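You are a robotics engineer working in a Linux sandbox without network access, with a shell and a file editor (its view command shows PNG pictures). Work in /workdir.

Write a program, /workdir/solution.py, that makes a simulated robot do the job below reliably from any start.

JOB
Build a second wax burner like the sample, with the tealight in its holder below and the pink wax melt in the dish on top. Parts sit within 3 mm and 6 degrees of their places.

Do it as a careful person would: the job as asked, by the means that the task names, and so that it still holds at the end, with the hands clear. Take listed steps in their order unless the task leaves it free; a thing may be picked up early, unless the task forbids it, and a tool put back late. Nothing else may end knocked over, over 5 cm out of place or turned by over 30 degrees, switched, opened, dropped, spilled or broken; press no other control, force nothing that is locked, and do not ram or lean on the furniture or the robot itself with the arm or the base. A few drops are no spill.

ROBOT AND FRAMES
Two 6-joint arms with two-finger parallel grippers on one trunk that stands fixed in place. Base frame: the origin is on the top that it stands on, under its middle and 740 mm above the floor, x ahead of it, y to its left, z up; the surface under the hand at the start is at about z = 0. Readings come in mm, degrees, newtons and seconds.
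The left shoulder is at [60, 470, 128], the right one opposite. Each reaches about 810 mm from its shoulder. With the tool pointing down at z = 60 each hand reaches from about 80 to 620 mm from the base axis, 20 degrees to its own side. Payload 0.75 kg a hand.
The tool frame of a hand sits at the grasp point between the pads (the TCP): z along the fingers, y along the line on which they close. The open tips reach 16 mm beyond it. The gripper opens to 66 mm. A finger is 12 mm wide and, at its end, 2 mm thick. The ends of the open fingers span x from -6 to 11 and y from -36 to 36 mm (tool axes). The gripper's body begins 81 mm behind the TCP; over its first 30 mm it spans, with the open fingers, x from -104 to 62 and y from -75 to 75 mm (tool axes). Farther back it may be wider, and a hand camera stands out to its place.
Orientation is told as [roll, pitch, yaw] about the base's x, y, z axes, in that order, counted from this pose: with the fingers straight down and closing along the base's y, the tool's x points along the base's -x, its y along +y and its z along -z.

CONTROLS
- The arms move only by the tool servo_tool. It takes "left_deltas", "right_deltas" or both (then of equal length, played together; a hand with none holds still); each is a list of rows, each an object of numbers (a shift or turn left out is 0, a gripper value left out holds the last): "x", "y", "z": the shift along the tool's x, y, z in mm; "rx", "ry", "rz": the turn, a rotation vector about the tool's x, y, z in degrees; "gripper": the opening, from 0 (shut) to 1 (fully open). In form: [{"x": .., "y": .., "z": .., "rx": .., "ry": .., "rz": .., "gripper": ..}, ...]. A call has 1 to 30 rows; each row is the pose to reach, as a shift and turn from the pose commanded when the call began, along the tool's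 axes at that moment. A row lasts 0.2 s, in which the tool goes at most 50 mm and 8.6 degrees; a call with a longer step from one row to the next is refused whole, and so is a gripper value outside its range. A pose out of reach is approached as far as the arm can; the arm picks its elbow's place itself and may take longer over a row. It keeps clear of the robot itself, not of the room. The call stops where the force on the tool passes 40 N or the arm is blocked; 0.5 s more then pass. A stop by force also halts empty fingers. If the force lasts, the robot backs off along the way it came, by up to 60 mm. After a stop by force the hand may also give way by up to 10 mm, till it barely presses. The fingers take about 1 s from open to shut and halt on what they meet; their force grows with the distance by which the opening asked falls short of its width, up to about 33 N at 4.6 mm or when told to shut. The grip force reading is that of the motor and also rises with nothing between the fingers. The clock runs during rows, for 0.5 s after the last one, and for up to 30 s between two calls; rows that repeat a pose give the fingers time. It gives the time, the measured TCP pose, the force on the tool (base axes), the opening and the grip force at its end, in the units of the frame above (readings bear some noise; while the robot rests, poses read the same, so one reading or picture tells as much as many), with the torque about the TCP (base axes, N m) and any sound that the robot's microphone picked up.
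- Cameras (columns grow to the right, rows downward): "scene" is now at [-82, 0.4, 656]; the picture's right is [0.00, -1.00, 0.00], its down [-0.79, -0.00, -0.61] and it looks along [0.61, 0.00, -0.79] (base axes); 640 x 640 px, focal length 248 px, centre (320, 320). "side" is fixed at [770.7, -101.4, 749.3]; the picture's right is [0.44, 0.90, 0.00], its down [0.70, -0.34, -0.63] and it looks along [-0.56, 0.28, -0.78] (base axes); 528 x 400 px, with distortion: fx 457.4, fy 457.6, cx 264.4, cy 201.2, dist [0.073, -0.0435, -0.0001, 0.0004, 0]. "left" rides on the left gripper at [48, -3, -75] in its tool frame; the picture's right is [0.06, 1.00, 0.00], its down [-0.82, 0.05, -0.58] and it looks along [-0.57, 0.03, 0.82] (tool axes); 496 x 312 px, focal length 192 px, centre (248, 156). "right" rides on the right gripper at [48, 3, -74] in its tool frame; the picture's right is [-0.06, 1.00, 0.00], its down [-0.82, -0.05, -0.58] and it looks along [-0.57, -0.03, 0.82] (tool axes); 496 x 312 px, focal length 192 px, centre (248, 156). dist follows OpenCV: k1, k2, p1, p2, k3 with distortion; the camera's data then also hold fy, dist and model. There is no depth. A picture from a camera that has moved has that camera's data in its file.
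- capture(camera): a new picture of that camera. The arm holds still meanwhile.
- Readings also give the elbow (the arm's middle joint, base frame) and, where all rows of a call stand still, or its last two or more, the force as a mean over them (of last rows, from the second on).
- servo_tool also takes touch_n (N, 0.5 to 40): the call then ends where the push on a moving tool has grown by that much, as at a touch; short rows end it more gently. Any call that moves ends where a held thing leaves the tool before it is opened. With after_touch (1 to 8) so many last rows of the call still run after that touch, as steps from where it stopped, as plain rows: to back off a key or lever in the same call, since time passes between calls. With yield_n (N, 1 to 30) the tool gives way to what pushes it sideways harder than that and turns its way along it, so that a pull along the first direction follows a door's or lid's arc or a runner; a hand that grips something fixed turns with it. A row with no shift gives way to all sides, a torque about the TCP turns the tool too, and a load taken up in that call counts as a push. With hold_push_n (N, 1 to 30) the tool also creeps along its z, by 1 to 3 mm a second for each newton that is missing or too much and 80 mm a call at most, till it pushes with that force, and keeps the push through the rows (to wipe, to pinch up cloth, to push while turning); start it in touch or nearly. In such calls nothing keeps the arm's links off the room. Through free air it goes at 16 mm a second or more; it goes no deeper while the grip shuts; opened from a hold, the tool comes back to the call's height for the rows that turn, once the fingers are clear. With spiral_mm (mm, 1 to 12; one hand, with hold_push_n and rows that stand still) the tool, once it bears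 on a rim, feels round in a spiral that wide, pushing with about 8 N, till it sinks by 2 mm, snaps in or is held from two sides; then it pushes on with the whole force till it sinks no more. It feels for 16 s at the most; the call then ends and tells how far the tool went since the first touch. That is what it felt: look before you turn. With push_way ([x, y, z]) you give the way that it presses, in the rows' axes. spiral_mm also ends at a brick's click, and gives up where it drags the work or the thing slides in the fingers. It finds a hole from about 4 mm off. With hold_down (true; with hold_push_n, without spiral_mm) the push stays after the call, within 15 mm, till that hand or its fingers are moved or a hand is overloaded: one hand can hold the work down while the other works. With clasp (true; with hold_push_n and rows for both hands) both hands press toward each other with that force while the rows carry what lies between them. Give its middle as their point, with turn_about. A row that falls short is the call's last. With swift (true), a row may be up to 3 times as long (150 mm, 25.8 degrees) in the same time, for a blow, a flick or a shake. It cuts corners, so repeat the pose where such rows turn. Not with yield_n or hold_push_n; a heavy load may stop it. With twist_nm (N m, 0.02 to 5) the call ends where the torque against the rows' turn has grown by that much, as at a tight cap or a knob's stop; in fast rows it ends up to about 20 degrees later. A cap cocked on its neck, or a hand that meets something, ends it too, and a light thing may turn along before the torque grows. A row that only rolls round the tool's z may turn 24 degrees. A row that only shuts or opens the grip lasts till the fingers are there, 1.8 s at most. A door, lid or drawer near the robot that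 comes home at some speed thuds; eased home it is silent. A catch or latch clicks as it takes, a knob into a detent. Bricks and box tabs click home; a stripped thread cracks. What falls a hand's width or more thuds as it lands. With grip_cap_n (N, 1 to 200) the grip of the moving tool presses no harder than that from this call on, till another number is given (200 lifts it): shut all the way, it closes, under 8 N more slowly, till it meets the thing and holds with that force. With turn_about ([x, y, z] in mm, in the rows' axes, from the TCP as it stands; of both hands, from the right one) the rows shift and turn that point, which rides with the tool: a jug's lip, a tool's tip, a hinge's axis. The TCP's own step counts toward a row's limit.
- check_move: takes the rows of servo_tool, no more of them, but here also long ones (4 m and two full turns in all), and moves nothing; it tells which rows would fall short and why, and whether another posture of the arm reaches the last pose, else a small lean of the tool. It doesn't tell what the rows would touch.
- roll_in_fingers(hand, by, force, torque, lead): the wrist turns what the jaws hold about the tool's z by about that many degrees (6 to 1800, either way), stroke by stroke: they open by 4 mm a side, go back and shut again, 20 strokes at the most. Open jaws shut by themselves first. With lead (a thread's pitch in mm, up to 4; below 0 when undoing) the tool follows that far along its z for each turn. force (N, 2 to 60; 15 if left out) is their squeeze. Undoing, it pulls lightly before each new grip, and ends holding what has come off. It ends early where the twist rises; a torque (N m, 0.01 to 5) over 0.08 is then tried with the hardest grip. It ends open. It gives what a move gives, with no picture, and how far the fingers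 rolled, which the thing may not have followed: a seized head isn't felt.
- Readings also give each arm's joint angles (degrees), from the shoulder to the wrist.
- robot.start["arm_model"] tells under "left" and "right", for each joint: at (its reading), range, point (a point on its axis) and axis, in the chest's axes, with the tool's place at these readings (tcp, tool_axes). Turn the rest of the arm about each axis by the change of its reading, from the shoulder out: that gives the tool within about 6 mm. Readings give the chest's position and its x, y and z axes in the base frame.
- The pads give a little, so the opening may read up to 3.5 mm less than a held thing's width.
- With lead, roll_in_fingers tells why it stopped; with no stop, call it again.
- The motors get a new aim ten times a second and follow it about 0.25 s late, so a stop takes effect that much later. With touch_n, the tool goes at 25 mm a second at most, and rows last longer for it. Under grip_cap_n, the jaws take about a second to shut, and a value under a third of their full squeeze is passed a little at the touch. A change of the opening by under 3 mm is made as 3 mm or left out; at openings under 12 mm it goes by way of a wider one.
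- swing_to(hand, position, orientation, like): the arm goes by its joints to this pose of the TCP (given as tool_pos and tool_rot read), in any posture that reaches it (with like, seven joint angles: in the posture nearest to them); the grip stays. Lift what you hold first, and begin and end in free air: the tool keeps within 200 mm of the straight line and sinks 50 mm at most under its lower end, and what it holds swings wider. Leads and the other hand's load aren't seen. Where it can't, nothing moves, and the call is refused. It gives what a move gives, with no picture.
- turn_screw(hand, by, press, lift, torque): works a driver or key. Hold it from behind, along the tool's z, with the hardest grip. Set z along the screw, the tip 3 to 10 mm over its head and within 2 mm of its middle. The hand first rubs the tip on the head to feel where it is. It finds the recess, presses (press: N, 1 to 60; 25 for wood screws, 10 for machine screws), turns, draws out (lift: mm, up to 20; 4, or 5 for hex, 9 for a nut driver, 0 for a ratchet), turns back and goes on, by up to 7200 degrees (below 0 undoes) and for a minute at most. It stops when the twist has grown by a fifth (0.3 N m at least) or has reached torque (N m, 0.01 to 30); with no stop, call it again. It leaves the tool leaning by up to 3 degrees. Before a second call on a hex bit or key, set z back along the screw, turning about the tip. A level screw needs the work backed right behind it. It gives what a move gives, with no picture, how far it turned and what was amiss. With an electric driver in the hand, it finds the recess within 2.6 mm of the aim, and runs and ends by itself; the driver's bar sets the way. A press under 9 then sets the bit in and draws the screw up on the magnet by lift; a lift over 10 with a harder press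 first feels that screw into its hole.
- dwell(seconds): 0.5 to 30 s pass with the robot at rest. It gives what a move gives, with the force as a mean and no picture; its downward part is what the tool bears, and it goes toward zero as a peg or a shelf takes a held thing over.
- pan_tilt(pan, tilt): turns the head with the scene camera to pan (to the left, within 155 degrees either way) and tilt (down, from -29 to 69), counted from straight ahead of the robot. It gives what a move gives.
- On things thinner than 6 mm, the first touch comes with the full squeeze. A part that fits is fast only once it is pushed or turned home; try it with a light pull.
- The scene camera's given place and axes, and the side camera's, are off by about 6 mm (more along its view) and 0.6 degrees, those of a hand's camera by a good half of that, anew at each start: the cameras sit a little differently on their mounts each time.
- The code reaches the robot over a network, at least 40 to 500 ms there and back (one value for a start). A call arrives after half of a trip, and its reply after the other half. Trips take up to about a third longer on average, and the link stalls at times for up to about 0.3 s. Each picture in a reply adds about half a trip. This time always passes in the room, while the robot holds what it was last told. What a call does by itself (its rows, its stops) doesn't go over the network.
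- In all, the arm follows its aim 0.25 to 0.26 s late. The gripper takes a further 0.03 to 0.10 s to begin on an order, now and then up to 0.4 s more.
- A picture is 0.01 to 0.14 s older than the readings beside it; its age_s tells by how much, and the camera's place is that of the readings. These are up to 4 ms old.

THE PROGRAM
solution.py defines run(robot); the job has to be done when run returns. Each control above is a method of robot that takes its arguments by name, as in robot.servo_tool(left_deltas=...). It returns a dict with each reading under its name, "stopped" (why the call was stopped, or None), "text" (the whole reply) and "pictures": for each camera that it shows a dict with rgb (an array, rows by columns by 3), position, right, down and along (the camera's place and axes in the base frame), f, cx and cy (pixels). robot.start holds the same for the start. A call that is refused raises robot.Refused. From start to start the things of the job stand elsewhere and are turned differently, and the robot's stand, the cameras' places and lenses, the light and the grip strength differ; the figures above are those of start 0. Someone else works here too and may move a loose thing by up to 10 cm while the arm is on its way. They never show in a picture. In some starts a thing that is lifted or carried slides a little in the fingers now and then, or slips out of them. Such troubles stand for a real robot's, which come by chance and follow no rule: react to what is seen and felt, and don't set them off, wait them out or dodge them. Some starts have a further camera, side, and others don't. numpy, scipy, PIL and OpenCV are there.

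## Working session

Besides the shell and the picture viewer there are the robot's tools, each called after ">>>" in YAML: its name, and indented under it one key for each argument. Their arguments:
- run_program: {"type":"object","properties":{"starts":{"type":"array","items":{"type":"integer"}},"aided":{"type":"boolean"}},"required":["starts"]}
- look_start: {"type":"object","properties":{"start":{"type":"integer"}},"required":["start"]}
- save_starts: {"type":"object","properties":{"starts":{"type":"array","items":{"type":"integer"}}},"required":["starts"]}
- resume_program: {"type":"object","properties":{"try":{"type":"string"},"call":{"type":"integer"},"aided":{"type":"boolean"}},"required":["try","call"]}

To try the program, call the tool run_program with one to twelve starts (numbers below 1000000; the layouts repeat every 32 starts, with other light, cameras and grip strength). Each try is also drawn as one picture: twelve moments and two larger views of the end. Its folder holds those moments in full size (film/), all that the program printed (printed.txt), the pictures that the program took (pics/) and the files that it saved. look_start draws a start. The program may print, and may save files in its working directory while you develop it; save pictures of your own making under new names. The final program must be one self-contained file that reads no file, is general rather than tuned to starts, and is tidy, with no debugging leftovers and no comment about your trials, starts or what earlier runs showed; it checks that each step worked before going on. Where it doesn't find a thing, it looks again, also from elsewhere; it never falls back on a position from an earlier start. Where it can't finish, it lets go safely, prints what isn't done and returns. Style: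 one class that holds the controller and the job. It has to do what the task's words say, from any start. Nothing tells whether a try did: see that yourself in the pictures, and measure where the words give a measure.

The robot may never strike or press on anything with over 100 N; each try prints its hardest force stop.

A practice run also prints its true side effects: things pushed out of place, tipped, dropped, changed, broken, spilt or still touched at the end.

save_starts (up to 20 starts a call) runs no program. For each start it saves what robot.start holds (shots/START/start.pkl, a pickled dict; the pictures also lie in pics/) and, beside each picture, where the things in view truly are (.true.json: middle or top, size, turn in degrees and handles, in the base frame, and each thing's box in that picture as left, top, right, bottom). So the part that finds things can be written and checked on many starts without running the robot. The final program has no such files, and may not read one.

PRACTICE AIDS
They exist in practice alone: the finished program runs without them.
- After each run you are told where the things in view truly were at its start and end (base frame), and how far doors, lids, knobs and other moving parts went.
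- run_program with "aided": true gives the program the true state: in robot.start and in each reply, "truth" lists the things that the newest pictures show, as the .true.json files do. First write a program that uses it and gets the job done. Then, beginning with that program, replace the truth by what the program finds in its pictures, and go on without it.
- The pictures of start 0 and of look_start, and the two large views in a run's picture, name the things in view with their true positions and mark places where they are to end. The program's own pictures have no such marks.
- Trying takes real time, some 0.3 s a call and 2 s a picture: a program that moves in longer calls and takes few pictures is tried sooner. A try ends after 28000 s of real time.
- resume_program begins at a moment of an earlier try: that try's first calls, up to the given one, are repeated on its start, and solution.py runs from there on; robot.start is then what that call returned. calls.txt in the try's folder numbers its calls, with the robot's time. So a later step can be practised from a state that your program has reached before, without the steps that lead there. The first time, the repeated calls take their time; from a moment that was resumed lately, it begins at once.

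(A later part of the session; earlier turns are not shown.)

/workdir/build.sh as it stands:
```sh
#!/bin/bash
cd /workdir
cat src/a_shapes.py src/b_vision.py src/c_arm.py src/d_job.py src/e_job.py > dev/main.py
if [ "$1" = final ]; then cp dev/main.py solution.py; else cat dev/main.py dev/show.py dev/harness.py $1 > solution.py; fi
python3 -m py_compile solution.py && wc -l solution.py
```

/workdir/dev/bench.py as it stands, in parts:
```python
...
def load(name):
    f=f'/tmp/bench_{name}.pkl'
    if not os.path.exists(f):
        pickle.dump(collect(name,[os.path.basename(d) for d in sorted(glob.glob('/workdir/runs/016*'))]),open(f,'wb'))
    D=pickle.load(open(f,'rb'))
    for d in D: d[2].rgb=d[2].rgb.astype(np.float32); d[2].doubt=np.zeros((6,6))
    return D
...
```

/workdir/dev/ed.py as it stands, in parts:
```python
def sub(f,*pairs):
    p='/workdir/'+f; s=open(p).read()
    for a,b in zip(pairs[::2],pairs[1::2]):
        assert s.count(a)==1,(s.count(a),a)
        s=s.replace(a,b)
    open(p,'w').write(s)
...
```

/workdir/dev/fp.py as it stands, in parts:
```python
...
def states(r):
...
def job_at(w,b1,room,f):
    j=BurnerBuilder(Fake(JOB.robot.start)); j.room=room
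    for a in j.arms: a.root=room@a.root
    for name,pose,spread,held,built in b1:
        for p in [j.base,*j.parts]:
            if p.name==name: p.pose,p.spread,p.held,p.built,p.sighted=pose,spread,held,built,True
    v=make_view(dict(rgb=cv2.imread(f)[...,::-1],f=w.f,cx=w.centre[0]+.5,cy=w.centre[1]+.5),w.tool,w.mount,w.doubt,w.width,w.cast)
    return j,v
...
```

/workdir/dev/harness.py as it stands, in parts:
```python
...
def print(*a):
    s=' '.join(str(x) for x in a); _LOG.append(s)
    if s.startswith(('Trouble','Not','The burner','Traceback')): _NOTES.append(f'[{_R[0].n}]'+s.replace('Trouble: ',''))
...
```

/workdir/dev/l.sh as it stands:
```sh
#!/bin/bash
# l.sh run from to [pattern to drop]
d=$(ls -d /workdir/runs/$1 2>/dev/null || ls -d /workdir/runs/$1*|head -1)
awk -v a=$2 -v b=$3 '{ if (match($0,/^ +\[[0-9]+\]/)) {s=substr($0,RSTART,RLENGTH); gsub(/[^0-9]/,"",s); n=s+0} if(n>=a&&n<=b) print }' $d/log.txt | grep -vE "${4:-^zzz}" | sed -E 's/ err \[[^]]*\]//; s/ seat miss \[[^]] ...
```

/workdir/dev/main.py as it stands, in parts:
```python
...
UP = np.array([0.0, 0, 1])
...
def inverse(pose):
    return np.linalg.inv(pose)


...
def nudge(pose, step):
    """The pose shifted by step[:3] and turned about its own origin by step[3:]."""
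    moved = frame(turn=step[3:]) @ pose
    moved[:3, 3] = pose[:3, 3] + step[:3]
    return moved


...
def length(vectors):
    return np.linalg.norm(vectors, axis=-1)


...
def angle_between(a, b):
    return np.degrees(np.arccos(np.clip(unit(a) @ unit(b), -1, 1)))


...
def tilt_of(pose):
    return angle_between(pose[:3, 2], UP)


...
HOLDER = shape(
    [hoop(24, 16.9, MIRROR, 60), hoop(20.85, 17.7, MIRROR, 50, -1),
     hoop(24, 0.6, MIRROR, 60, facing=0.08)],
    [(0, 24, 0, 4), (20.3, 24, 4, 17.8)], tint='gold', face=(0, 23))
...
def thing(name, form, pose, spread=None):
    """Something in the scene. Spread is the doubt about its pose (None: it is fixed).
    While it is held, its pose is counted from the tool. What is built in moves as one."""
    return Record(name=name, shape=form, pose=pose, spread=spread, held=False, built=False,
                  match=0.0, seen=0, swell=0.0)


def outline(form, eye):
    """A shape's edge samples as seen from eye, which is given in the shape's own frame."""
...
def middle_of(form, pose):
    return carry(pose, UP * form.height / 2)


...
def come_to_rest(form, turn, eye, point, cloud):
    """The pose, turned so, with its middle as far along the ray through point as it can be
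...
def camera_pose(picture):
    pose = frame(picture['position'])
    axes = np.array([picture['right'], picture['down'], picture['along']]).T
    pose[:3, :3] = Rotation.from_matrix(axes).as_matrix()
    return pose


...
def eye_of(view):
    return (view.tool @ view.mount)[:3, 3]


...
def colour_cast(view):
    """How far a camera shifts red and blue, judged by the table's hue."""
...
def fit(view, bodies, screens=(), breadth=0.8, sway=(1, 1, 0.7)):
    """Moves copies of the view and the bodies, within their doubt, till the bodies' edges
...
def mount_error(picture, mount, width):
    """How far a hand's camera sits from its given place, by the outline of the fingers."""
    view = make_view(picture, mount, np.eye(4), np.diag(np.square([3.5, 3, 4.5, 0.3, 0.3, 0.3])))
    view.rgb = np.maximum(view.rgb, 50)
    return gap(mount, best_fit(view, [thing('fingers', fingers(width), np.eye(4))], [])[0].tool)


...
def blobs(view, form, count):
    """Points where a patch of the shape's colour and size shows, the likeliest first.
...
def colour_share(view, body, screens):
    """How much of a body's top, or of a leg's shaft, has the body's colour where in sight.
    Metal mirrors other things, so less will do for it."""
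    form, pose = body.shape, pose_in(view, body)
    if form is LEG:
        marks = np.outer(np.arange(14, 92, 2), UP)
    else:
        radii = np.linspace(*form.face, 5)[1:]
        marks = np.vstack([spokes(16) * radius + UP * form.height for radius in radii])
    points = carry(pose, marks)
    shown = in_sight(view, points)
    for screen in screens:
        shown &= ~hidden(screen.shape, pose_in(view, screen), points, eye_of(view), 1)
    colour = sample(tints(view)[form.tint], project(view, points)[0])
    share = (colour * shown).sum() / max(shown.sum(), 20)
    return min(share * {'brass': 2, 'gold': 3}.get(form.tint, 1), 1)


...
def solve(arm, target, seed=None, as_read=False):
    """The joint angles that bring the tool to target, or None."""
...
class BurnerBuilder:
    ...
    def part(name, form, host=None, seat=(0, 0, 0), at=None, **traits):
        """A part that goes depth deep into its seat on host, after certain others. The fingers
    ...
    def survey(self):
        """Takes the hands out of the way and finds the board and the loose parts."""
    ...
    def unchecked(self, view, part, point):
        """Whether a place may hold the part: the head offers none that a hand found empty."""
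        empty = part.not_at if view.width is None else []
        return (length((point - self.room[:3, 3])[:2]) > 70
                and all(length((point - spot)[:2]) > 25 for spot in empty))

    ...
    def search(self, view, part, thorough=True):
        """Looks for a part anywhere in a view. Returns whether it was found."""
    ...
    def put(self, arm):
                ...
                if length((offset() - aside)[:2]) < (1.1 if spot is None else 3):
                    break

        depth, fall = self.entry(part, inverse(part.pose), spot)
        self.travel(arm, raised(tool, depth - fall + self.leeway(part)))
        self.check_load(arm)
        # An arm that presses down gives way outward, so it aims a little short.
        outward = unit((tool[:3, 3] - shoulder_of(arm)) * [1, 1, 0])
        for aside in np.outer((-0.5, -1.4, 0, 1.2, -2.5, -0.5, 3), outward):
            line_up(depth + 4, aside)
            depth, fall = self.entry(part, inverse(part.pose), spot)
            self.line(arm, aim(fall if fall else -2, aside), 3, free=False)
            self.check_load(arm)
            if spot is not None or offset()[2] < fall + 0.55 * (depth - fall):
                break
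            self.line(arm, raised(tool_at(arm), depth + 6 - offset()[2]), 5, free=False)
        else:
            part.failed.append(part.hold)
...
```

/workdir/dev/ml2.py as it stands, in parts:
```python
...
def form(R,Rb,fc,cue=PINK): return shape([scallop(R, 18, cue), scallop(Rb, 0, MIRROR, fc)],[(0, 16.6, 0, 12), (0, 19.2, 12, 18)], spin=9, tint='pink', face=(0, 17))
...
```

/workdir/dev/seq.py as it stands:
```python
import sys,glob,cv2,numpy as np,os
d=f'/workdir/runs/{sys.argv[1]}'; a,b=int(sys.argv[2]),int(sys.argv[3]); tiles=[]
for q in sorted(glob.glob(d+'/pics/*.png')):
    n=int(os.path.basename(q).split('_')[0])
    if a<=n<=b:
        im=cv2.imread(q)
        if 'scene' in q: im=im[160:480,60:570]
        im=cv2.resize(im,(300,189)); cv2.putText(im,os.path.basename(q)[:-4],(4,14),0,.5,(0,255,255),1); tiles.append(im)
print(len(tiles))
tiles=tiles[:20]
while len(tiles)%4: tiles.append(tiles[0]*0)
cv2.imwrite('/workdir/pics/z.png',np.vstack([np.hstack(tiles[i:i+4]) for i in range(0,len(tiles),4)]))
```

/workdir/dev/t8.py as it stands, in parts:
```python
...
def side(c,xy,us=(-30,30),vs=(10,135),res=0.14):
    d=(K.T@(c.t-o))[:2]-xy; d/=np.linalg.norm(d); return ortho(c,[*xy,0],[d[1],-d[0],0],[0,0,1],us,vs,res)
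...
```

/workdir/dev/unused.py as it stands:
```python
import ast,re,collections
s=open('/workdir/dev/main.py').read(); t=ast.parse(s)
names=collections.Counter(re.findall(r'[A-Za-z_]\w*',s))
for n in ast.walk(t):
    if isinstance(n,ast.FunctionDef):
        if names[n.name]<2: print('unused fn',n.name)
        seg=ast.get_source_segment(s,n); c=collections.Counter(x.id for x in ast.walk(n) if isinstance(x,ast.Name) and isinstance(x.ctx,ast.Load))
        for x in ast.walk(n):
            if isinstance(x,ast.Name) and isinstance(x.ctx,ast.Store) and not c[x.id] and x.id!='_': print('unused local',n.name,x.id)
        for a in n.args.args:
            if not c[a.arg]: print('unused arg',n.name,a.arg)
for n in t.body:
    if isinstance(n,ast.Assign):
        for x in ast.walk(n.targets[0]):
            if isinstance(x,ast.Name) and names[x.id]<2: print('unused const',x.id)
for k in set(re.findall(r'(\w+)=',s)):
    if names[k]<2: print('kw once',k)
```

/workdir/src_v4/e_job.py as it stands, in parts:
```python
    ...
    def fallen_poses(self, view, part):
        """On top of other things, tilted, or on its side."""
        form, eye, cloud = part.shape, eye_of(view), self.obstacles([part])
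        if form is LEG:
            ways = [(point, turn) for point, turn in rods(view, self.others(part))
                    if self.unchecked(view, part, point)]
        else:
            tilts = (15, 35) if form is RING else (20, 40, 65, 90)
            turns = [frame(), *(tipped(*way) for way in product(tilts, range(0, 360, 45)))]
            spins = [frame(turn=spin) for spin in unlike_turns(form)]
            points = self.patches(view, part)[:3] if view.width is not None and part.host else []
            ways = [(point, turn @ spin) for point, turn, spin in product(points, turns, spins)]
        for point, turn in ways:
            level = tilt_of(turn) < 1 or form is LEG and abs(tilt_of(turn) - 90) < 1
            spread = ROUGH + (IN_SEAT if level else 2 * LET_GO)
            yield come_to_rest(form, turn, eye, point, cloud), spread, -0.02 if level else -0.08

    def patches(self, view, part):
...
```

```bash
cd /workdir/dev && cat > r113.py <<'E'
from main import *
import main as M, pickle, json, glob, sys
np.set_printoptions(precision=1,suppress=True,linewidth=200)
class Fake:
    Refused=KeyError
    def __init__(s,st): s.start=st
st=pickle.load(open('/workdir/shots/113/start.pkl','rb'))
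def pic(n):
    f=glob.glob(f'/workdir/runs/023_start113/pics/{n:03d}_*.png')[0]; j=json.load(open(f[:-4]+'.json')); j['rgb']=cv2.imread(f)[...,::-1]; return j
class B(BurnerBuilder):
    def follow(s,*a,**k): pass
    def park(s,a): pass
    def picture(s,c): return s.pic
b=B(Fake(st)); b.pic=pic(7); b.survey(); arm=b.arms[0]; H=b.parts[0]
print('survey',H.pose[:3,3])
m0=arm.mount.copy()
arm.mount=nudge(m0,np.median([mount_error(pic(11),m0,40),mount_error(pic(13),m0,66)],0)); arm.calibrated=True
def look(n):
    b.pic=pic(n); read=b.room@camera_pose(b.pic)@inverse(m0)
    arm.joints=solve(arm,read,solve(arm,read),as_read=True); arm.width=66 if n!=19 else 66
    return b.look(arm)
def spy(v,part):
    others=b.others(part); steady=copy(v); steady.doubt=np.zeros((6,6)); N=len(outline(part.shape,np.full(3,200)))
    print('   blobs',[p[:2] for p in blobs(v,part.shape,5)])
    out=[]
    for poses in (b.likely_poses,b.resting_poses,b.fallen_poses):
        for pose,spread,bias in poses(v,part):
            f=fit(steady,[thing('h',part.shape,pose,spread)],others)[1][0]
            c=colour_share(v,f,others); out.append((bias+.65*f.match*min(1,f.seen/(.55*N))+.35*c,poses.__name__[:4],f.pose[:3,3],round(tilt_of(f.pose)),round(f.match,2),int(f.seen),round(float(c),2)))
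    for o in sorted(out,key=lambda o:-o[0])[:3]: print('   ',round(float(o[0]),2),*o[1:])
if __name__=='__main__':
    arm.cast=colour_cast(look(14))
    for n in (17,19,42,45,67):
        v=look(n); print(n,'tool',v.tool[:3,3],v.hits,v.samples); spy(v,H)
        k=copy(H); r=b.search(v,H); print('   ->',r,H.pose[:3,3],H.sighted)
E
python3 r113.py 2>&1 | cut -c1-220
```

```text
survey [-58.  -61.6   9. ]
17 tool [-43.  -35.  133.2] 209 220
   blobs [array([-58., -62.]), array([-400., -360.]), array([-146.,   28.]), array([-148.,  -72.]), array([-74., -80.])]
    0.86 rest [-58.1 -62.5   9. ] 0 0.98 132 0.63
    0.84 fall [-58.1 -62.6   8.8] 0 0.98 132 0.63
    0.79 fall [-58.2 -63.1   7.8] 1 1.0 132 0.63
   -> True [-58.1 -62.5   9. ] True
19 tool [-52.7 -58.3  77.1] 168 299
   blobs [array([ -2., -50.]), array([-20., -34.]), array([-370., -360.]), array([-142.,   32.]), array([-24., -60.])]
    0.9 fall [-356.1 -349.2   22.1] 87 1.0 90 1.0
    0.65 fall [  2.2 -47.7  14.9] 41 0.67 82 1.0
    0.65 fall [-364.6 -351.6   22.1] 76 0.87 67 0.93
   -> True [-356.1 -349.2   22.1] False
42 tool [  7.7 -23.  138.4] 344 371
   blobs [array([ -4., -50.]), array([182., -88.]), array([164., -70.]), array([ 168., -108.]), array([-372., -360.])]
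    0.69 rest [ -3.8 -50.6   9. ] 0 0.95 131 0.22
    0.67 fall [ -3.9 -50.7   8.8] 0 0.94 131 0.21
    0.62 fall [ -4.3 -51.8   7. ] 1 0.97 131 0.21
   -> False [-356.1 -349.2   22.1] False
45 tool [ 23.6  -3.9 194.1] 491 508
   blobs [array([ -4., -50.]), array([130., -34.]), array([158., -80.]), array([132., -94.]), array([-140.,   32.])]
    0.64 fall [ -4.1 -50.6   8.9] 0 0.94 132 0.14
    0.61 fall [ -1.5 -46.4  20.4] 5 0.97 131 0.16
    0.61 fall [ -1.2 -46.5  20.6] 5 0.95 130 0.19
   -> False [-356.1 -349.2   22.1] False
67 tool [125.5 -82.9 199.2] 277 284
   blobs [array([ -6., -50.]), array([ 16., -60.]), array([ 14., -36.]), array([-24., -34.]), array([ -4., -74.])]
    0.98 rest [ -4.2 -50.5   9. ] 0 0.96 135 1.0
    0.96 fall [ -4.3 -50.6   8.9] 0 0.96 135 1.0
    0.9 fall [ -5.3 -50.7   7.4] 0 0.97 135 1.0
   -> True [ -4.2 -50.5   9. ] True
```

```bash
cd /workdir && W=150 dev/l.sh 021_start64 197 204 'holder at|  melt at'; echo; grep -h "slipped" runs/0{15,16,17,18,21}_*/log.txt runs/02[23]_*/printed.txt | sed 's/.*the \(leg\|[a-z]*\).* slipped.*/\1/' | sort | uniq -c; python3 dev/seq.py 023_start113 337 349; cp pics/z.png pics/z1.png;  python3 dev/seq.py 023_start113 300 325; python3 -c "
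import cv2,numpy as np
cv2.imwrite('pics/z.png',np.vstack([cv2.imread('pics/z.png'),cv2.imread('pics/z1.png')]))"
```

```text
 [197] travel n=19 miss [-1. -0.3 0.6 -0.9 0 0.6] F [0. 0.4 -0.7] w 37.8
 [198] look right check_load tool [-182.6 260.9 62.2] w 37.8 corr [-1.7 1.2 -0.4 0.1 0.1 -0.3] hits 128/139 melt:0.97/79
 melt held [-6.2 0.5 -29.] ax(12.6,-1.3) at [-182.7 261. 32.5] ax(0.9,-0.5) TRUE-est [-4. -1.3 0.5] tilt 2 base [-1.3 0.1 -0.]
 !! 199 stopped in row 6 (right hand): the held thing left the tool; the commanded pose is now the measured one []
 [200] withdraw n=4 miss [0.4 -0.5 -1.9 0 0.1 -0.1] F [-0.1 1.6 0.1] w 0.0
 [201] grip 66 -> 66.0 force 0.0
 [201] settle n=4 miss [-6.7 -0.6 28. -0.3 0 -0.3] F [0.5 0.4 -1.] w 66.0
Trouble: the melt slipped out of the fingers
== melt find 201 310.4
 [202] travel n=8 miss [-2. 0.5 0.9 0.1 0 0.] F [0. 1.1 0.2] w 66.0
 [203] look right inspect tool [-234.1 260.6 197.] w 66.0 corr [0.4 0.9 0.2 -0.3 0.3 -0.] hits 429/485 
 search melt True [-182.4 258.1 0.] ax(-0.0,-0.0) 1.00/93 TRUE [-185.3 255.7 9.] tilt 0
 plan melt left cost 2 q [81.3 29.2 87.4 -1.6 62.5 -4.7] lean 0 spot None 0.0s
== melt pick 203 313.2
 [204] park n=25 miss [0.3 0.6 -1.7 0.2 -1.3 -0.] F [-0.4 -0.8 0.] w 66.0

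      3 dish
      2 holder
      3 leg
      4 melt
      4 ring
      1 tealight
5
7grep: runs/015_*/log.txt: No such file or directory
```

View /workdir/pics/z.png

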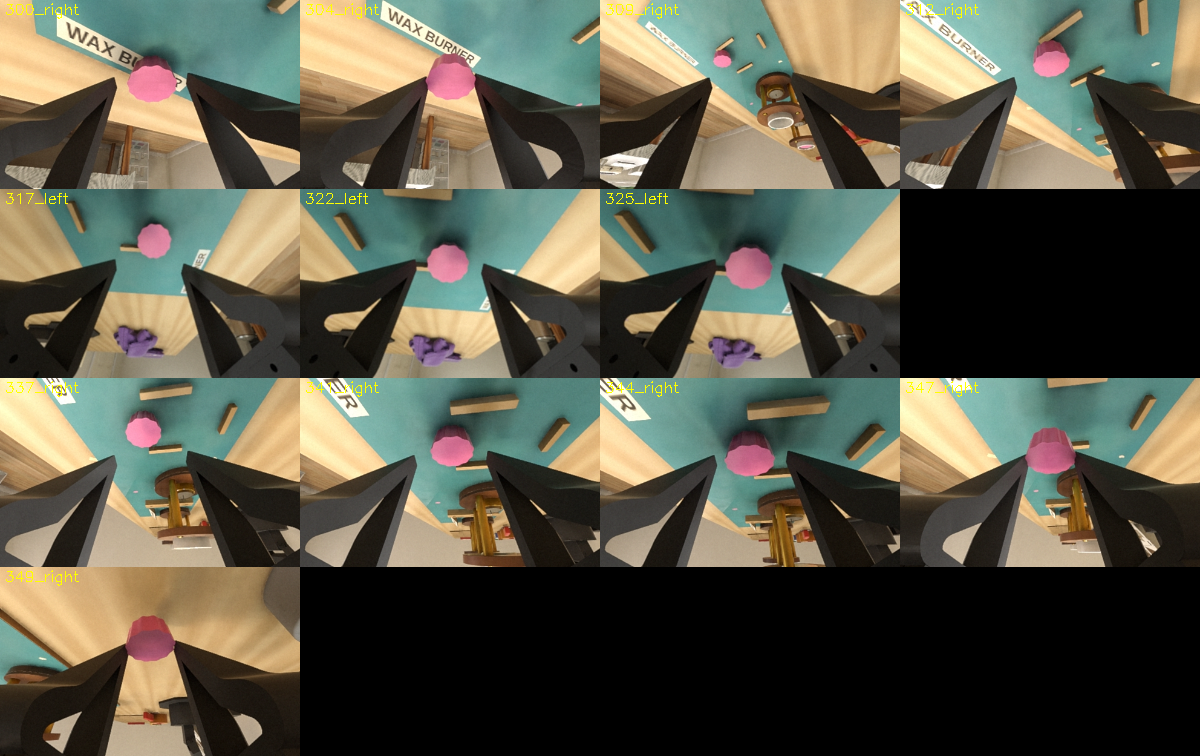

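```bash
cd /workdir/dev && cp main.py main_v4.py && (timeout 250 python3 hv.py '1[6-8]' | tail -8) ; python3 - <<'E'
from ed import *
sub('src/e_job.py','''        """Whether a place may hold the part: the head offers none that a hand found empty."""
        empty = part.not_at if view.width is None else []
        return (length((point - self.room[:3, 3])[:2]) > 70
''','''        """Whether a place may hold the part. What shows at a grazing angle may lie beyond
        the table, and the head offers no place that a hand found empty."""
        empty = part.not_at if view.width is None else []
        return (length((point - self.room[:3, 3])[:2]) > 70
                and angle_between(eye_of(view) - point, UP) < 70
''','''        for aside in np.outer((-0.5, -1.4, 0, 1.2, -2.5, -0.5, 3), outward):
''','''        for aside in np.outer(np.r_[0, -0.9, 0.5, 1.7, -2, 0, 3.5] - 0.5 * (fall == 0), outward):
''')
sub('src/b_vision.py','''    Metal mirrors other things, so less will do for it."""
''','''    Metal mirrors other things, so less will do for it, and the holder may glare white."""
''','''    return min(share * {'brass': 2, 'gold': 3}.get(form.tint, 1), 1)
''','''    return np.clip(share * {'brass': 2, 'gold': 3}.get(form.tint, 1), 0.4 * (form is HOLDER), 1)
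''')
E
cd .. && ./build.sh && awk 'length>100' src/*.py; cd dev; python3 r113.py | grep -E -- '->|tool' ; timeout 250 python3 hv.py '1[6-8]' | tail -8; sed -n 1,30p fp.py | cut -c1-200
```

```text
017_start28 ['holder 14'] 3.2
017_start31 ['holder 9'] 3.0
017_start6 ['dish 9'] 1.6
018_start35 ['melt 7'] 1.8
018_start36 ['tealight 8'] 1.4
018_start41 ['holder 13'] 2.1
018_start46 ['holder 10', 'dish 11'] 1.8
018_start56 ['dish 8'] 1.4
1853 solution.py
17 tool [-43.  -35.  133.2] 209 220
   -> True [-58.1 -62.5   9. ] True
19 tool [-52.7 -58.3  77.1] 168 299
   -> False [-58.1 -62.5   9. ] True
42 tool [  7.7 -22.9 138.5] 357 505
   -> True [ -3.9 -50.6   9. ] True
45 tool [ 23.5  -3.6 194.3] 616 640
   -> True [ -4.2 -51.4   9. ] True
67 tool [125.6 -82.8 199.9] 406 419
   -> True [ -5.3 -50.8   9. ] True
017_start28 ['holder 14'] 2.3
017_start31 ['holder 9'] 3.0
017_start6 ['dish 9'] 2.2
018_start35 ['melt 7'] 1.6
018_start36 ['tealight 8'] 1.5
018_start41 ['holder 13'] 3.4
018_start46 ['holder 10', 'dish 11'] 1.7
018_start56 ['dish 8'] 1.3
# all hypotheses of search() on logged hand views, with features and labels
from lib import *
import os
TN={'holder':'tealight holder','tealight':'white tealight','leg':'brass leg','ring':'burner ring','dish':'melt dish','melt':'pink wax melt','base':'burner base'}
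def states(r):
    d=rundir(r); dump,log,room=pickle.load(open(d+'/dump.pkl','rb')); PF=picfiles(r); K=None; seen={}
    for n,h,who,w,t0,b0,b1 in dump:
        T=log[n-1][2].get('truth') or []
        for t in T:
            if t['name']=='teal kit board': K=inverse(frame((*t['centre'][:2],0),(0,0,t['yaw'])))
        if who=='calibrate': seen[h]=colour_cast(Record(rgb=cv2.imread(PF[n])[...,::-1].astype(np.float32)))
        w.cast=seen.get(h)
        if K is None: continue
        yield n,who,w,b1,[(t['name'],carry(K,t['centre']),t.get('tilt',0)) for t in T if 'centre' in t],room,PF[n]
def job_at(w,b1,room,f):
    j=BurnerBuilder(Fake(JOB.robot.start)); j.room=room
    for a in j.arms: a.root=room@a.root
    for name,pose,spread,held,built in b1:
        for p in [j.base,*j.parts]:
            if p.name==name: p.pose,p.spread,p.held,p.built,p.sighted=pose,spread,held,built,True
    v=make_view(dict(rgb=cv2.imread(f)[...,::-1],f=w.f,cx=w.centre[0]+.5,cy=w.centre[1]+.5),w.tool,w.mount,w.doubt,w.width,w.cast)
    return j,v
def graded(v,b,others):
    rows,owners=visible_edges(v,[b],others)
    if not len(rows): return 0
    rows[:,:3]+=rows[:,6:9]*b.swell
    px,n,_=edge_motion(v,[b],rows,owners); off,st=edge_candidates(v,px,n,rows[:,9:12],3)
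    s=(st*(np.abs(off)<1.1)).max(1); return [np.mean(s>x) for x in (.1,.2,.3,.4,.5)]
def one(r):
    out=[]; rng=np.random.default_rng(1)
```

```bash
cd /workdir/dev && python3 - <<'E'
from ed import *
sub('src/e_job.py','''        """Whether a place may hold the part. What shows at a grazing angle may lie beyond
        the table, and the head offers no place that a hand found empty."""
        empty = part.not_at if view.width is None else []
        return (length((point - self.room[:3, 3])[:2]) > 70
                and angle_between(eye_of(view) - point, UP) < 70
''','''        """Whether a place may hold the part. What shows far off at a grazing angle may lie
        beyond the table, and the head offers no place that a hand found empty."""
        empty = part.not_at if view.width is None else []
        to_eye = eye_of(view) - point
        return (length((point - self.room[:3, 3])[:2]) > 70
                and length(to_eye[:2]) < 150 + 2 * to_eye[2]
''')
E
cd .. && ./build.sh && cd dev && python3 r113.py | grep -E -- '->' ; cat > hf.py <<'E'
# holder search on logged hand views: right / wrong / none
from fp import *
from collections import Counter
def one(r):
    out=[]
    for k,(n,who,w,b1,T,room,f) in enumerate(states(r)):
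        if who not in('inspect','calibrate','judge','pick') or k%4: continue
        j,v=job_at(w,b1,room,f); H=j.parts[0]
        if H.held or H.built and j.parts[1].built and k%12: continue
        H.pose=H.source=None; H.built=H.sighted=False
        ok=j.search(v,H); t=[c for nm,c,_ in T if nm=='tealight holder']
        if not ok: out.append(('none',r,n))
        elif t and length((middle_of(HOLDER,H.pose)-t[0])[:2])<12: out.append(('right',r,n))
        else: out.append(('wrong',r[-7:],n,middle_of(HOLDER,H.pose).round().tolist(),round(tilt_of(H.pose)),round(float(H.match),2)))
    return out
if __name__=='__main__':
    from multiprocessing import Pool
    R=[d.split('/')[-1] for d in sorted(glob.glob('/workdir/runs/021_*'))]
    O=sum(Pool(2).map(one,R,1),[]); print(Counter(o[0] for o in O)); print(*[o[1:] for o in O if o[0]=='wrong'][:12],sep='\n')
E
timeout 280 python3 hf.py; cp main.py main_new.py; cp main_v4.py main.py; echo OLD; timeout 280 python3 hf.py; cp main_new.py main.py
```

```text
1854 solution.py
   -> True [-58.1 -62.5   9. ] True
   -> False [-58.1 -62.5   9. ] True
   -> True [ -3.9 -50.6   9. ] True
   -> True [ -4.2 -51.4   9. ] True
   -> True [ -5.3 -50.8   9. ] True
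Counter({'none': 39, 'right': 24, 'wrong': 7})
('start53', 11, [84.0, 66.0, 116.0], 32, 0.95)
('start53', 219, [-418.0, -316.0, 23.0], 93, 0.95)
('start60', 11, [81.0, 69.0, 89.0], 94, 0.95)
('start61', 237, [-246.0, -222.0, 25.0], 97, 0.89)
('start63', 11, [80.0, 65.0, 103.0], 72, 0.91)
('start64', 185, [61.0, 69.0, 138.0], 88, 0.8)
('start71', 11, [102.0, 10.0, 125.0], 84, 0.85)
OLD
Counter({'none': 41, 'right': 24, 'wrong': 5})
('start53', 11, [84.0, 66.0, 116.0], 32, 0.95)
('start60', 11, [81.0, 69.0, 89.0], 94, 0.95)
('start63', 11, [80.0, 65.0, 103.0], 72, 0.91)
('start64', 185, [61.0, 69.0, 138.0], 88, 0.8)
('start71', 11, [102.0, 10.0, 125.0], 84, 0.85)
```

```bash
cd /workdir/dev && python3 - <<'E'
from ed import *
sub('src/b_vision.py','''    Metal mirrors other things, so less will do for it, and the holder may glare white."""
''','''    Metal mirrors other things, so less will do for it. An upright holder may glare white."""
''','''    return np.clip(share * {'brass': 2, 'gold': 3}.get(form.tint, 1), 0.4 * (form is HOLDER), 1)
''','''    least = 0.4 * (form is HOLDER and tilt_of(pose) < 30)
    return np.clip(share * {'brass': 2, 'gold': 3}.get(form.tint, 1), least, 1)
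''')
sub('src/e_job.py','''        """On top of other things, tilted, or on its side."""
''','''        """On top of other things, tilted, or on its side. Only brass shines like the holder
        high above the board, where nothing could bear it."""
''','''            yield come_to_rest(form, turn, eye, point, cloud), spread, -0.02 if level else -0.08
''','''            pose = come_to_rest(form, turn, eye, point, cloud)
            if form is not HOLDER or pose[2, 3] < 65:
                yield pose, spread, -0.02 if level else -0.08
''')
sub('src/e_job.py','''        """On top of other things, tilted, or on its side. Only brass shines like the holder
        high above the board, where nothing could bear it."""
''','''        """On top of other things, tilted, or on its side. The holder cannot rest high up:
        what shines like it there is a leg."""
''')
E
cd .. && ./build.sh && awk 'length>100' src/*.py; cd dev && python3 r113.py | grep -E -- '->' ; timeout 280 python3 hf.py
```

```text
1858 solution.py
   -> True [-58.1 -62.5   9. ] True
   -> False [-58.1 -62.5   9. ] True
   -> True [ -3.9 -50.6   9. ] True
   -> True [ -4.2 -51.4   9. ] True
   -> True [ -5.3 -50.8   9. ] True
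Counter({'none': 43, 'right': 25, 'wrong': 2})
('start53', 219, [-418.0, -316.0, 23.0], 93, 0.95)
('start61', 237, [-246.0, -222.0, 25.0], 97, 0.89)
```

```bash
cd /workdir && rm -rf src_v5 && cp -r src src_v5 && ./build.sh final && (cd dev && python3 unused.py | grep -v "kw once") ; awk 'length>100' solution.py; diff dev/final_v4.py solution.py; md5sum solution.py
```

```text
1762 solution.py
unused fn __init__
654c654
<     Metal mirrors other things, so less will do for it."""
---
>     Metal mirrors other things, so less will do for it. An upright holder may glare white."""
667c667,668
<     return min(share * {'brass': 2, 'gold': 3}.get(form.tint, 1), 1)
---
>     least = 0.4 * (form is HOLDER and tilt_of(pose) < 30)
>     return np.clip(share * {'brass': 2, 'gold': 3}.get(form.tint, 1), least, 1)
1198c1199,1200
<         """On top of other things, tilted, or on its side."""
---
>         """On top of other things, tilted, or on its side. The holder cannot rest high up:
>         what shines like it there is a leg."""
1212c1214,1216
<             yield come_to_rest(form, turn, eye, point, cloud), spread, -0.02 if level else -0.08
---
>             pose = come_to_rest(form, turn, eye, point, cloud)
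>             if form is not HOLDER or pose[2, 3] < 65:
>                 yield pose, spread, -0.02 if level else -0.08
1219c1223,1224
<         """Whether a place may hold the part: the head offers none that a hand found empty."""
---
>         """Whether a place may hold the part. What shows far off at a grazing angle may lie
>         beyond the table, and the head offers no place that a hand found empty."""
1220a1226
>         to_eye = eye_of(view) - point
1221a1228
>                 and length(to_eye[:2]) < 150 + 2 * to_eye[2]
1640c1647
<         for aside in np.outer((-0.5, -1.4, 0, 1.2, -2.5, -0.5, 3), outward):
---
>         for aside in np.outer(np.r_[0, -0.9, 0.5, 1.7, -2, 0, 3.5] - 0.5 * (fall == 0), outward):
b5ee7f76c26942da8785d0b96b66561b  solution.py
```

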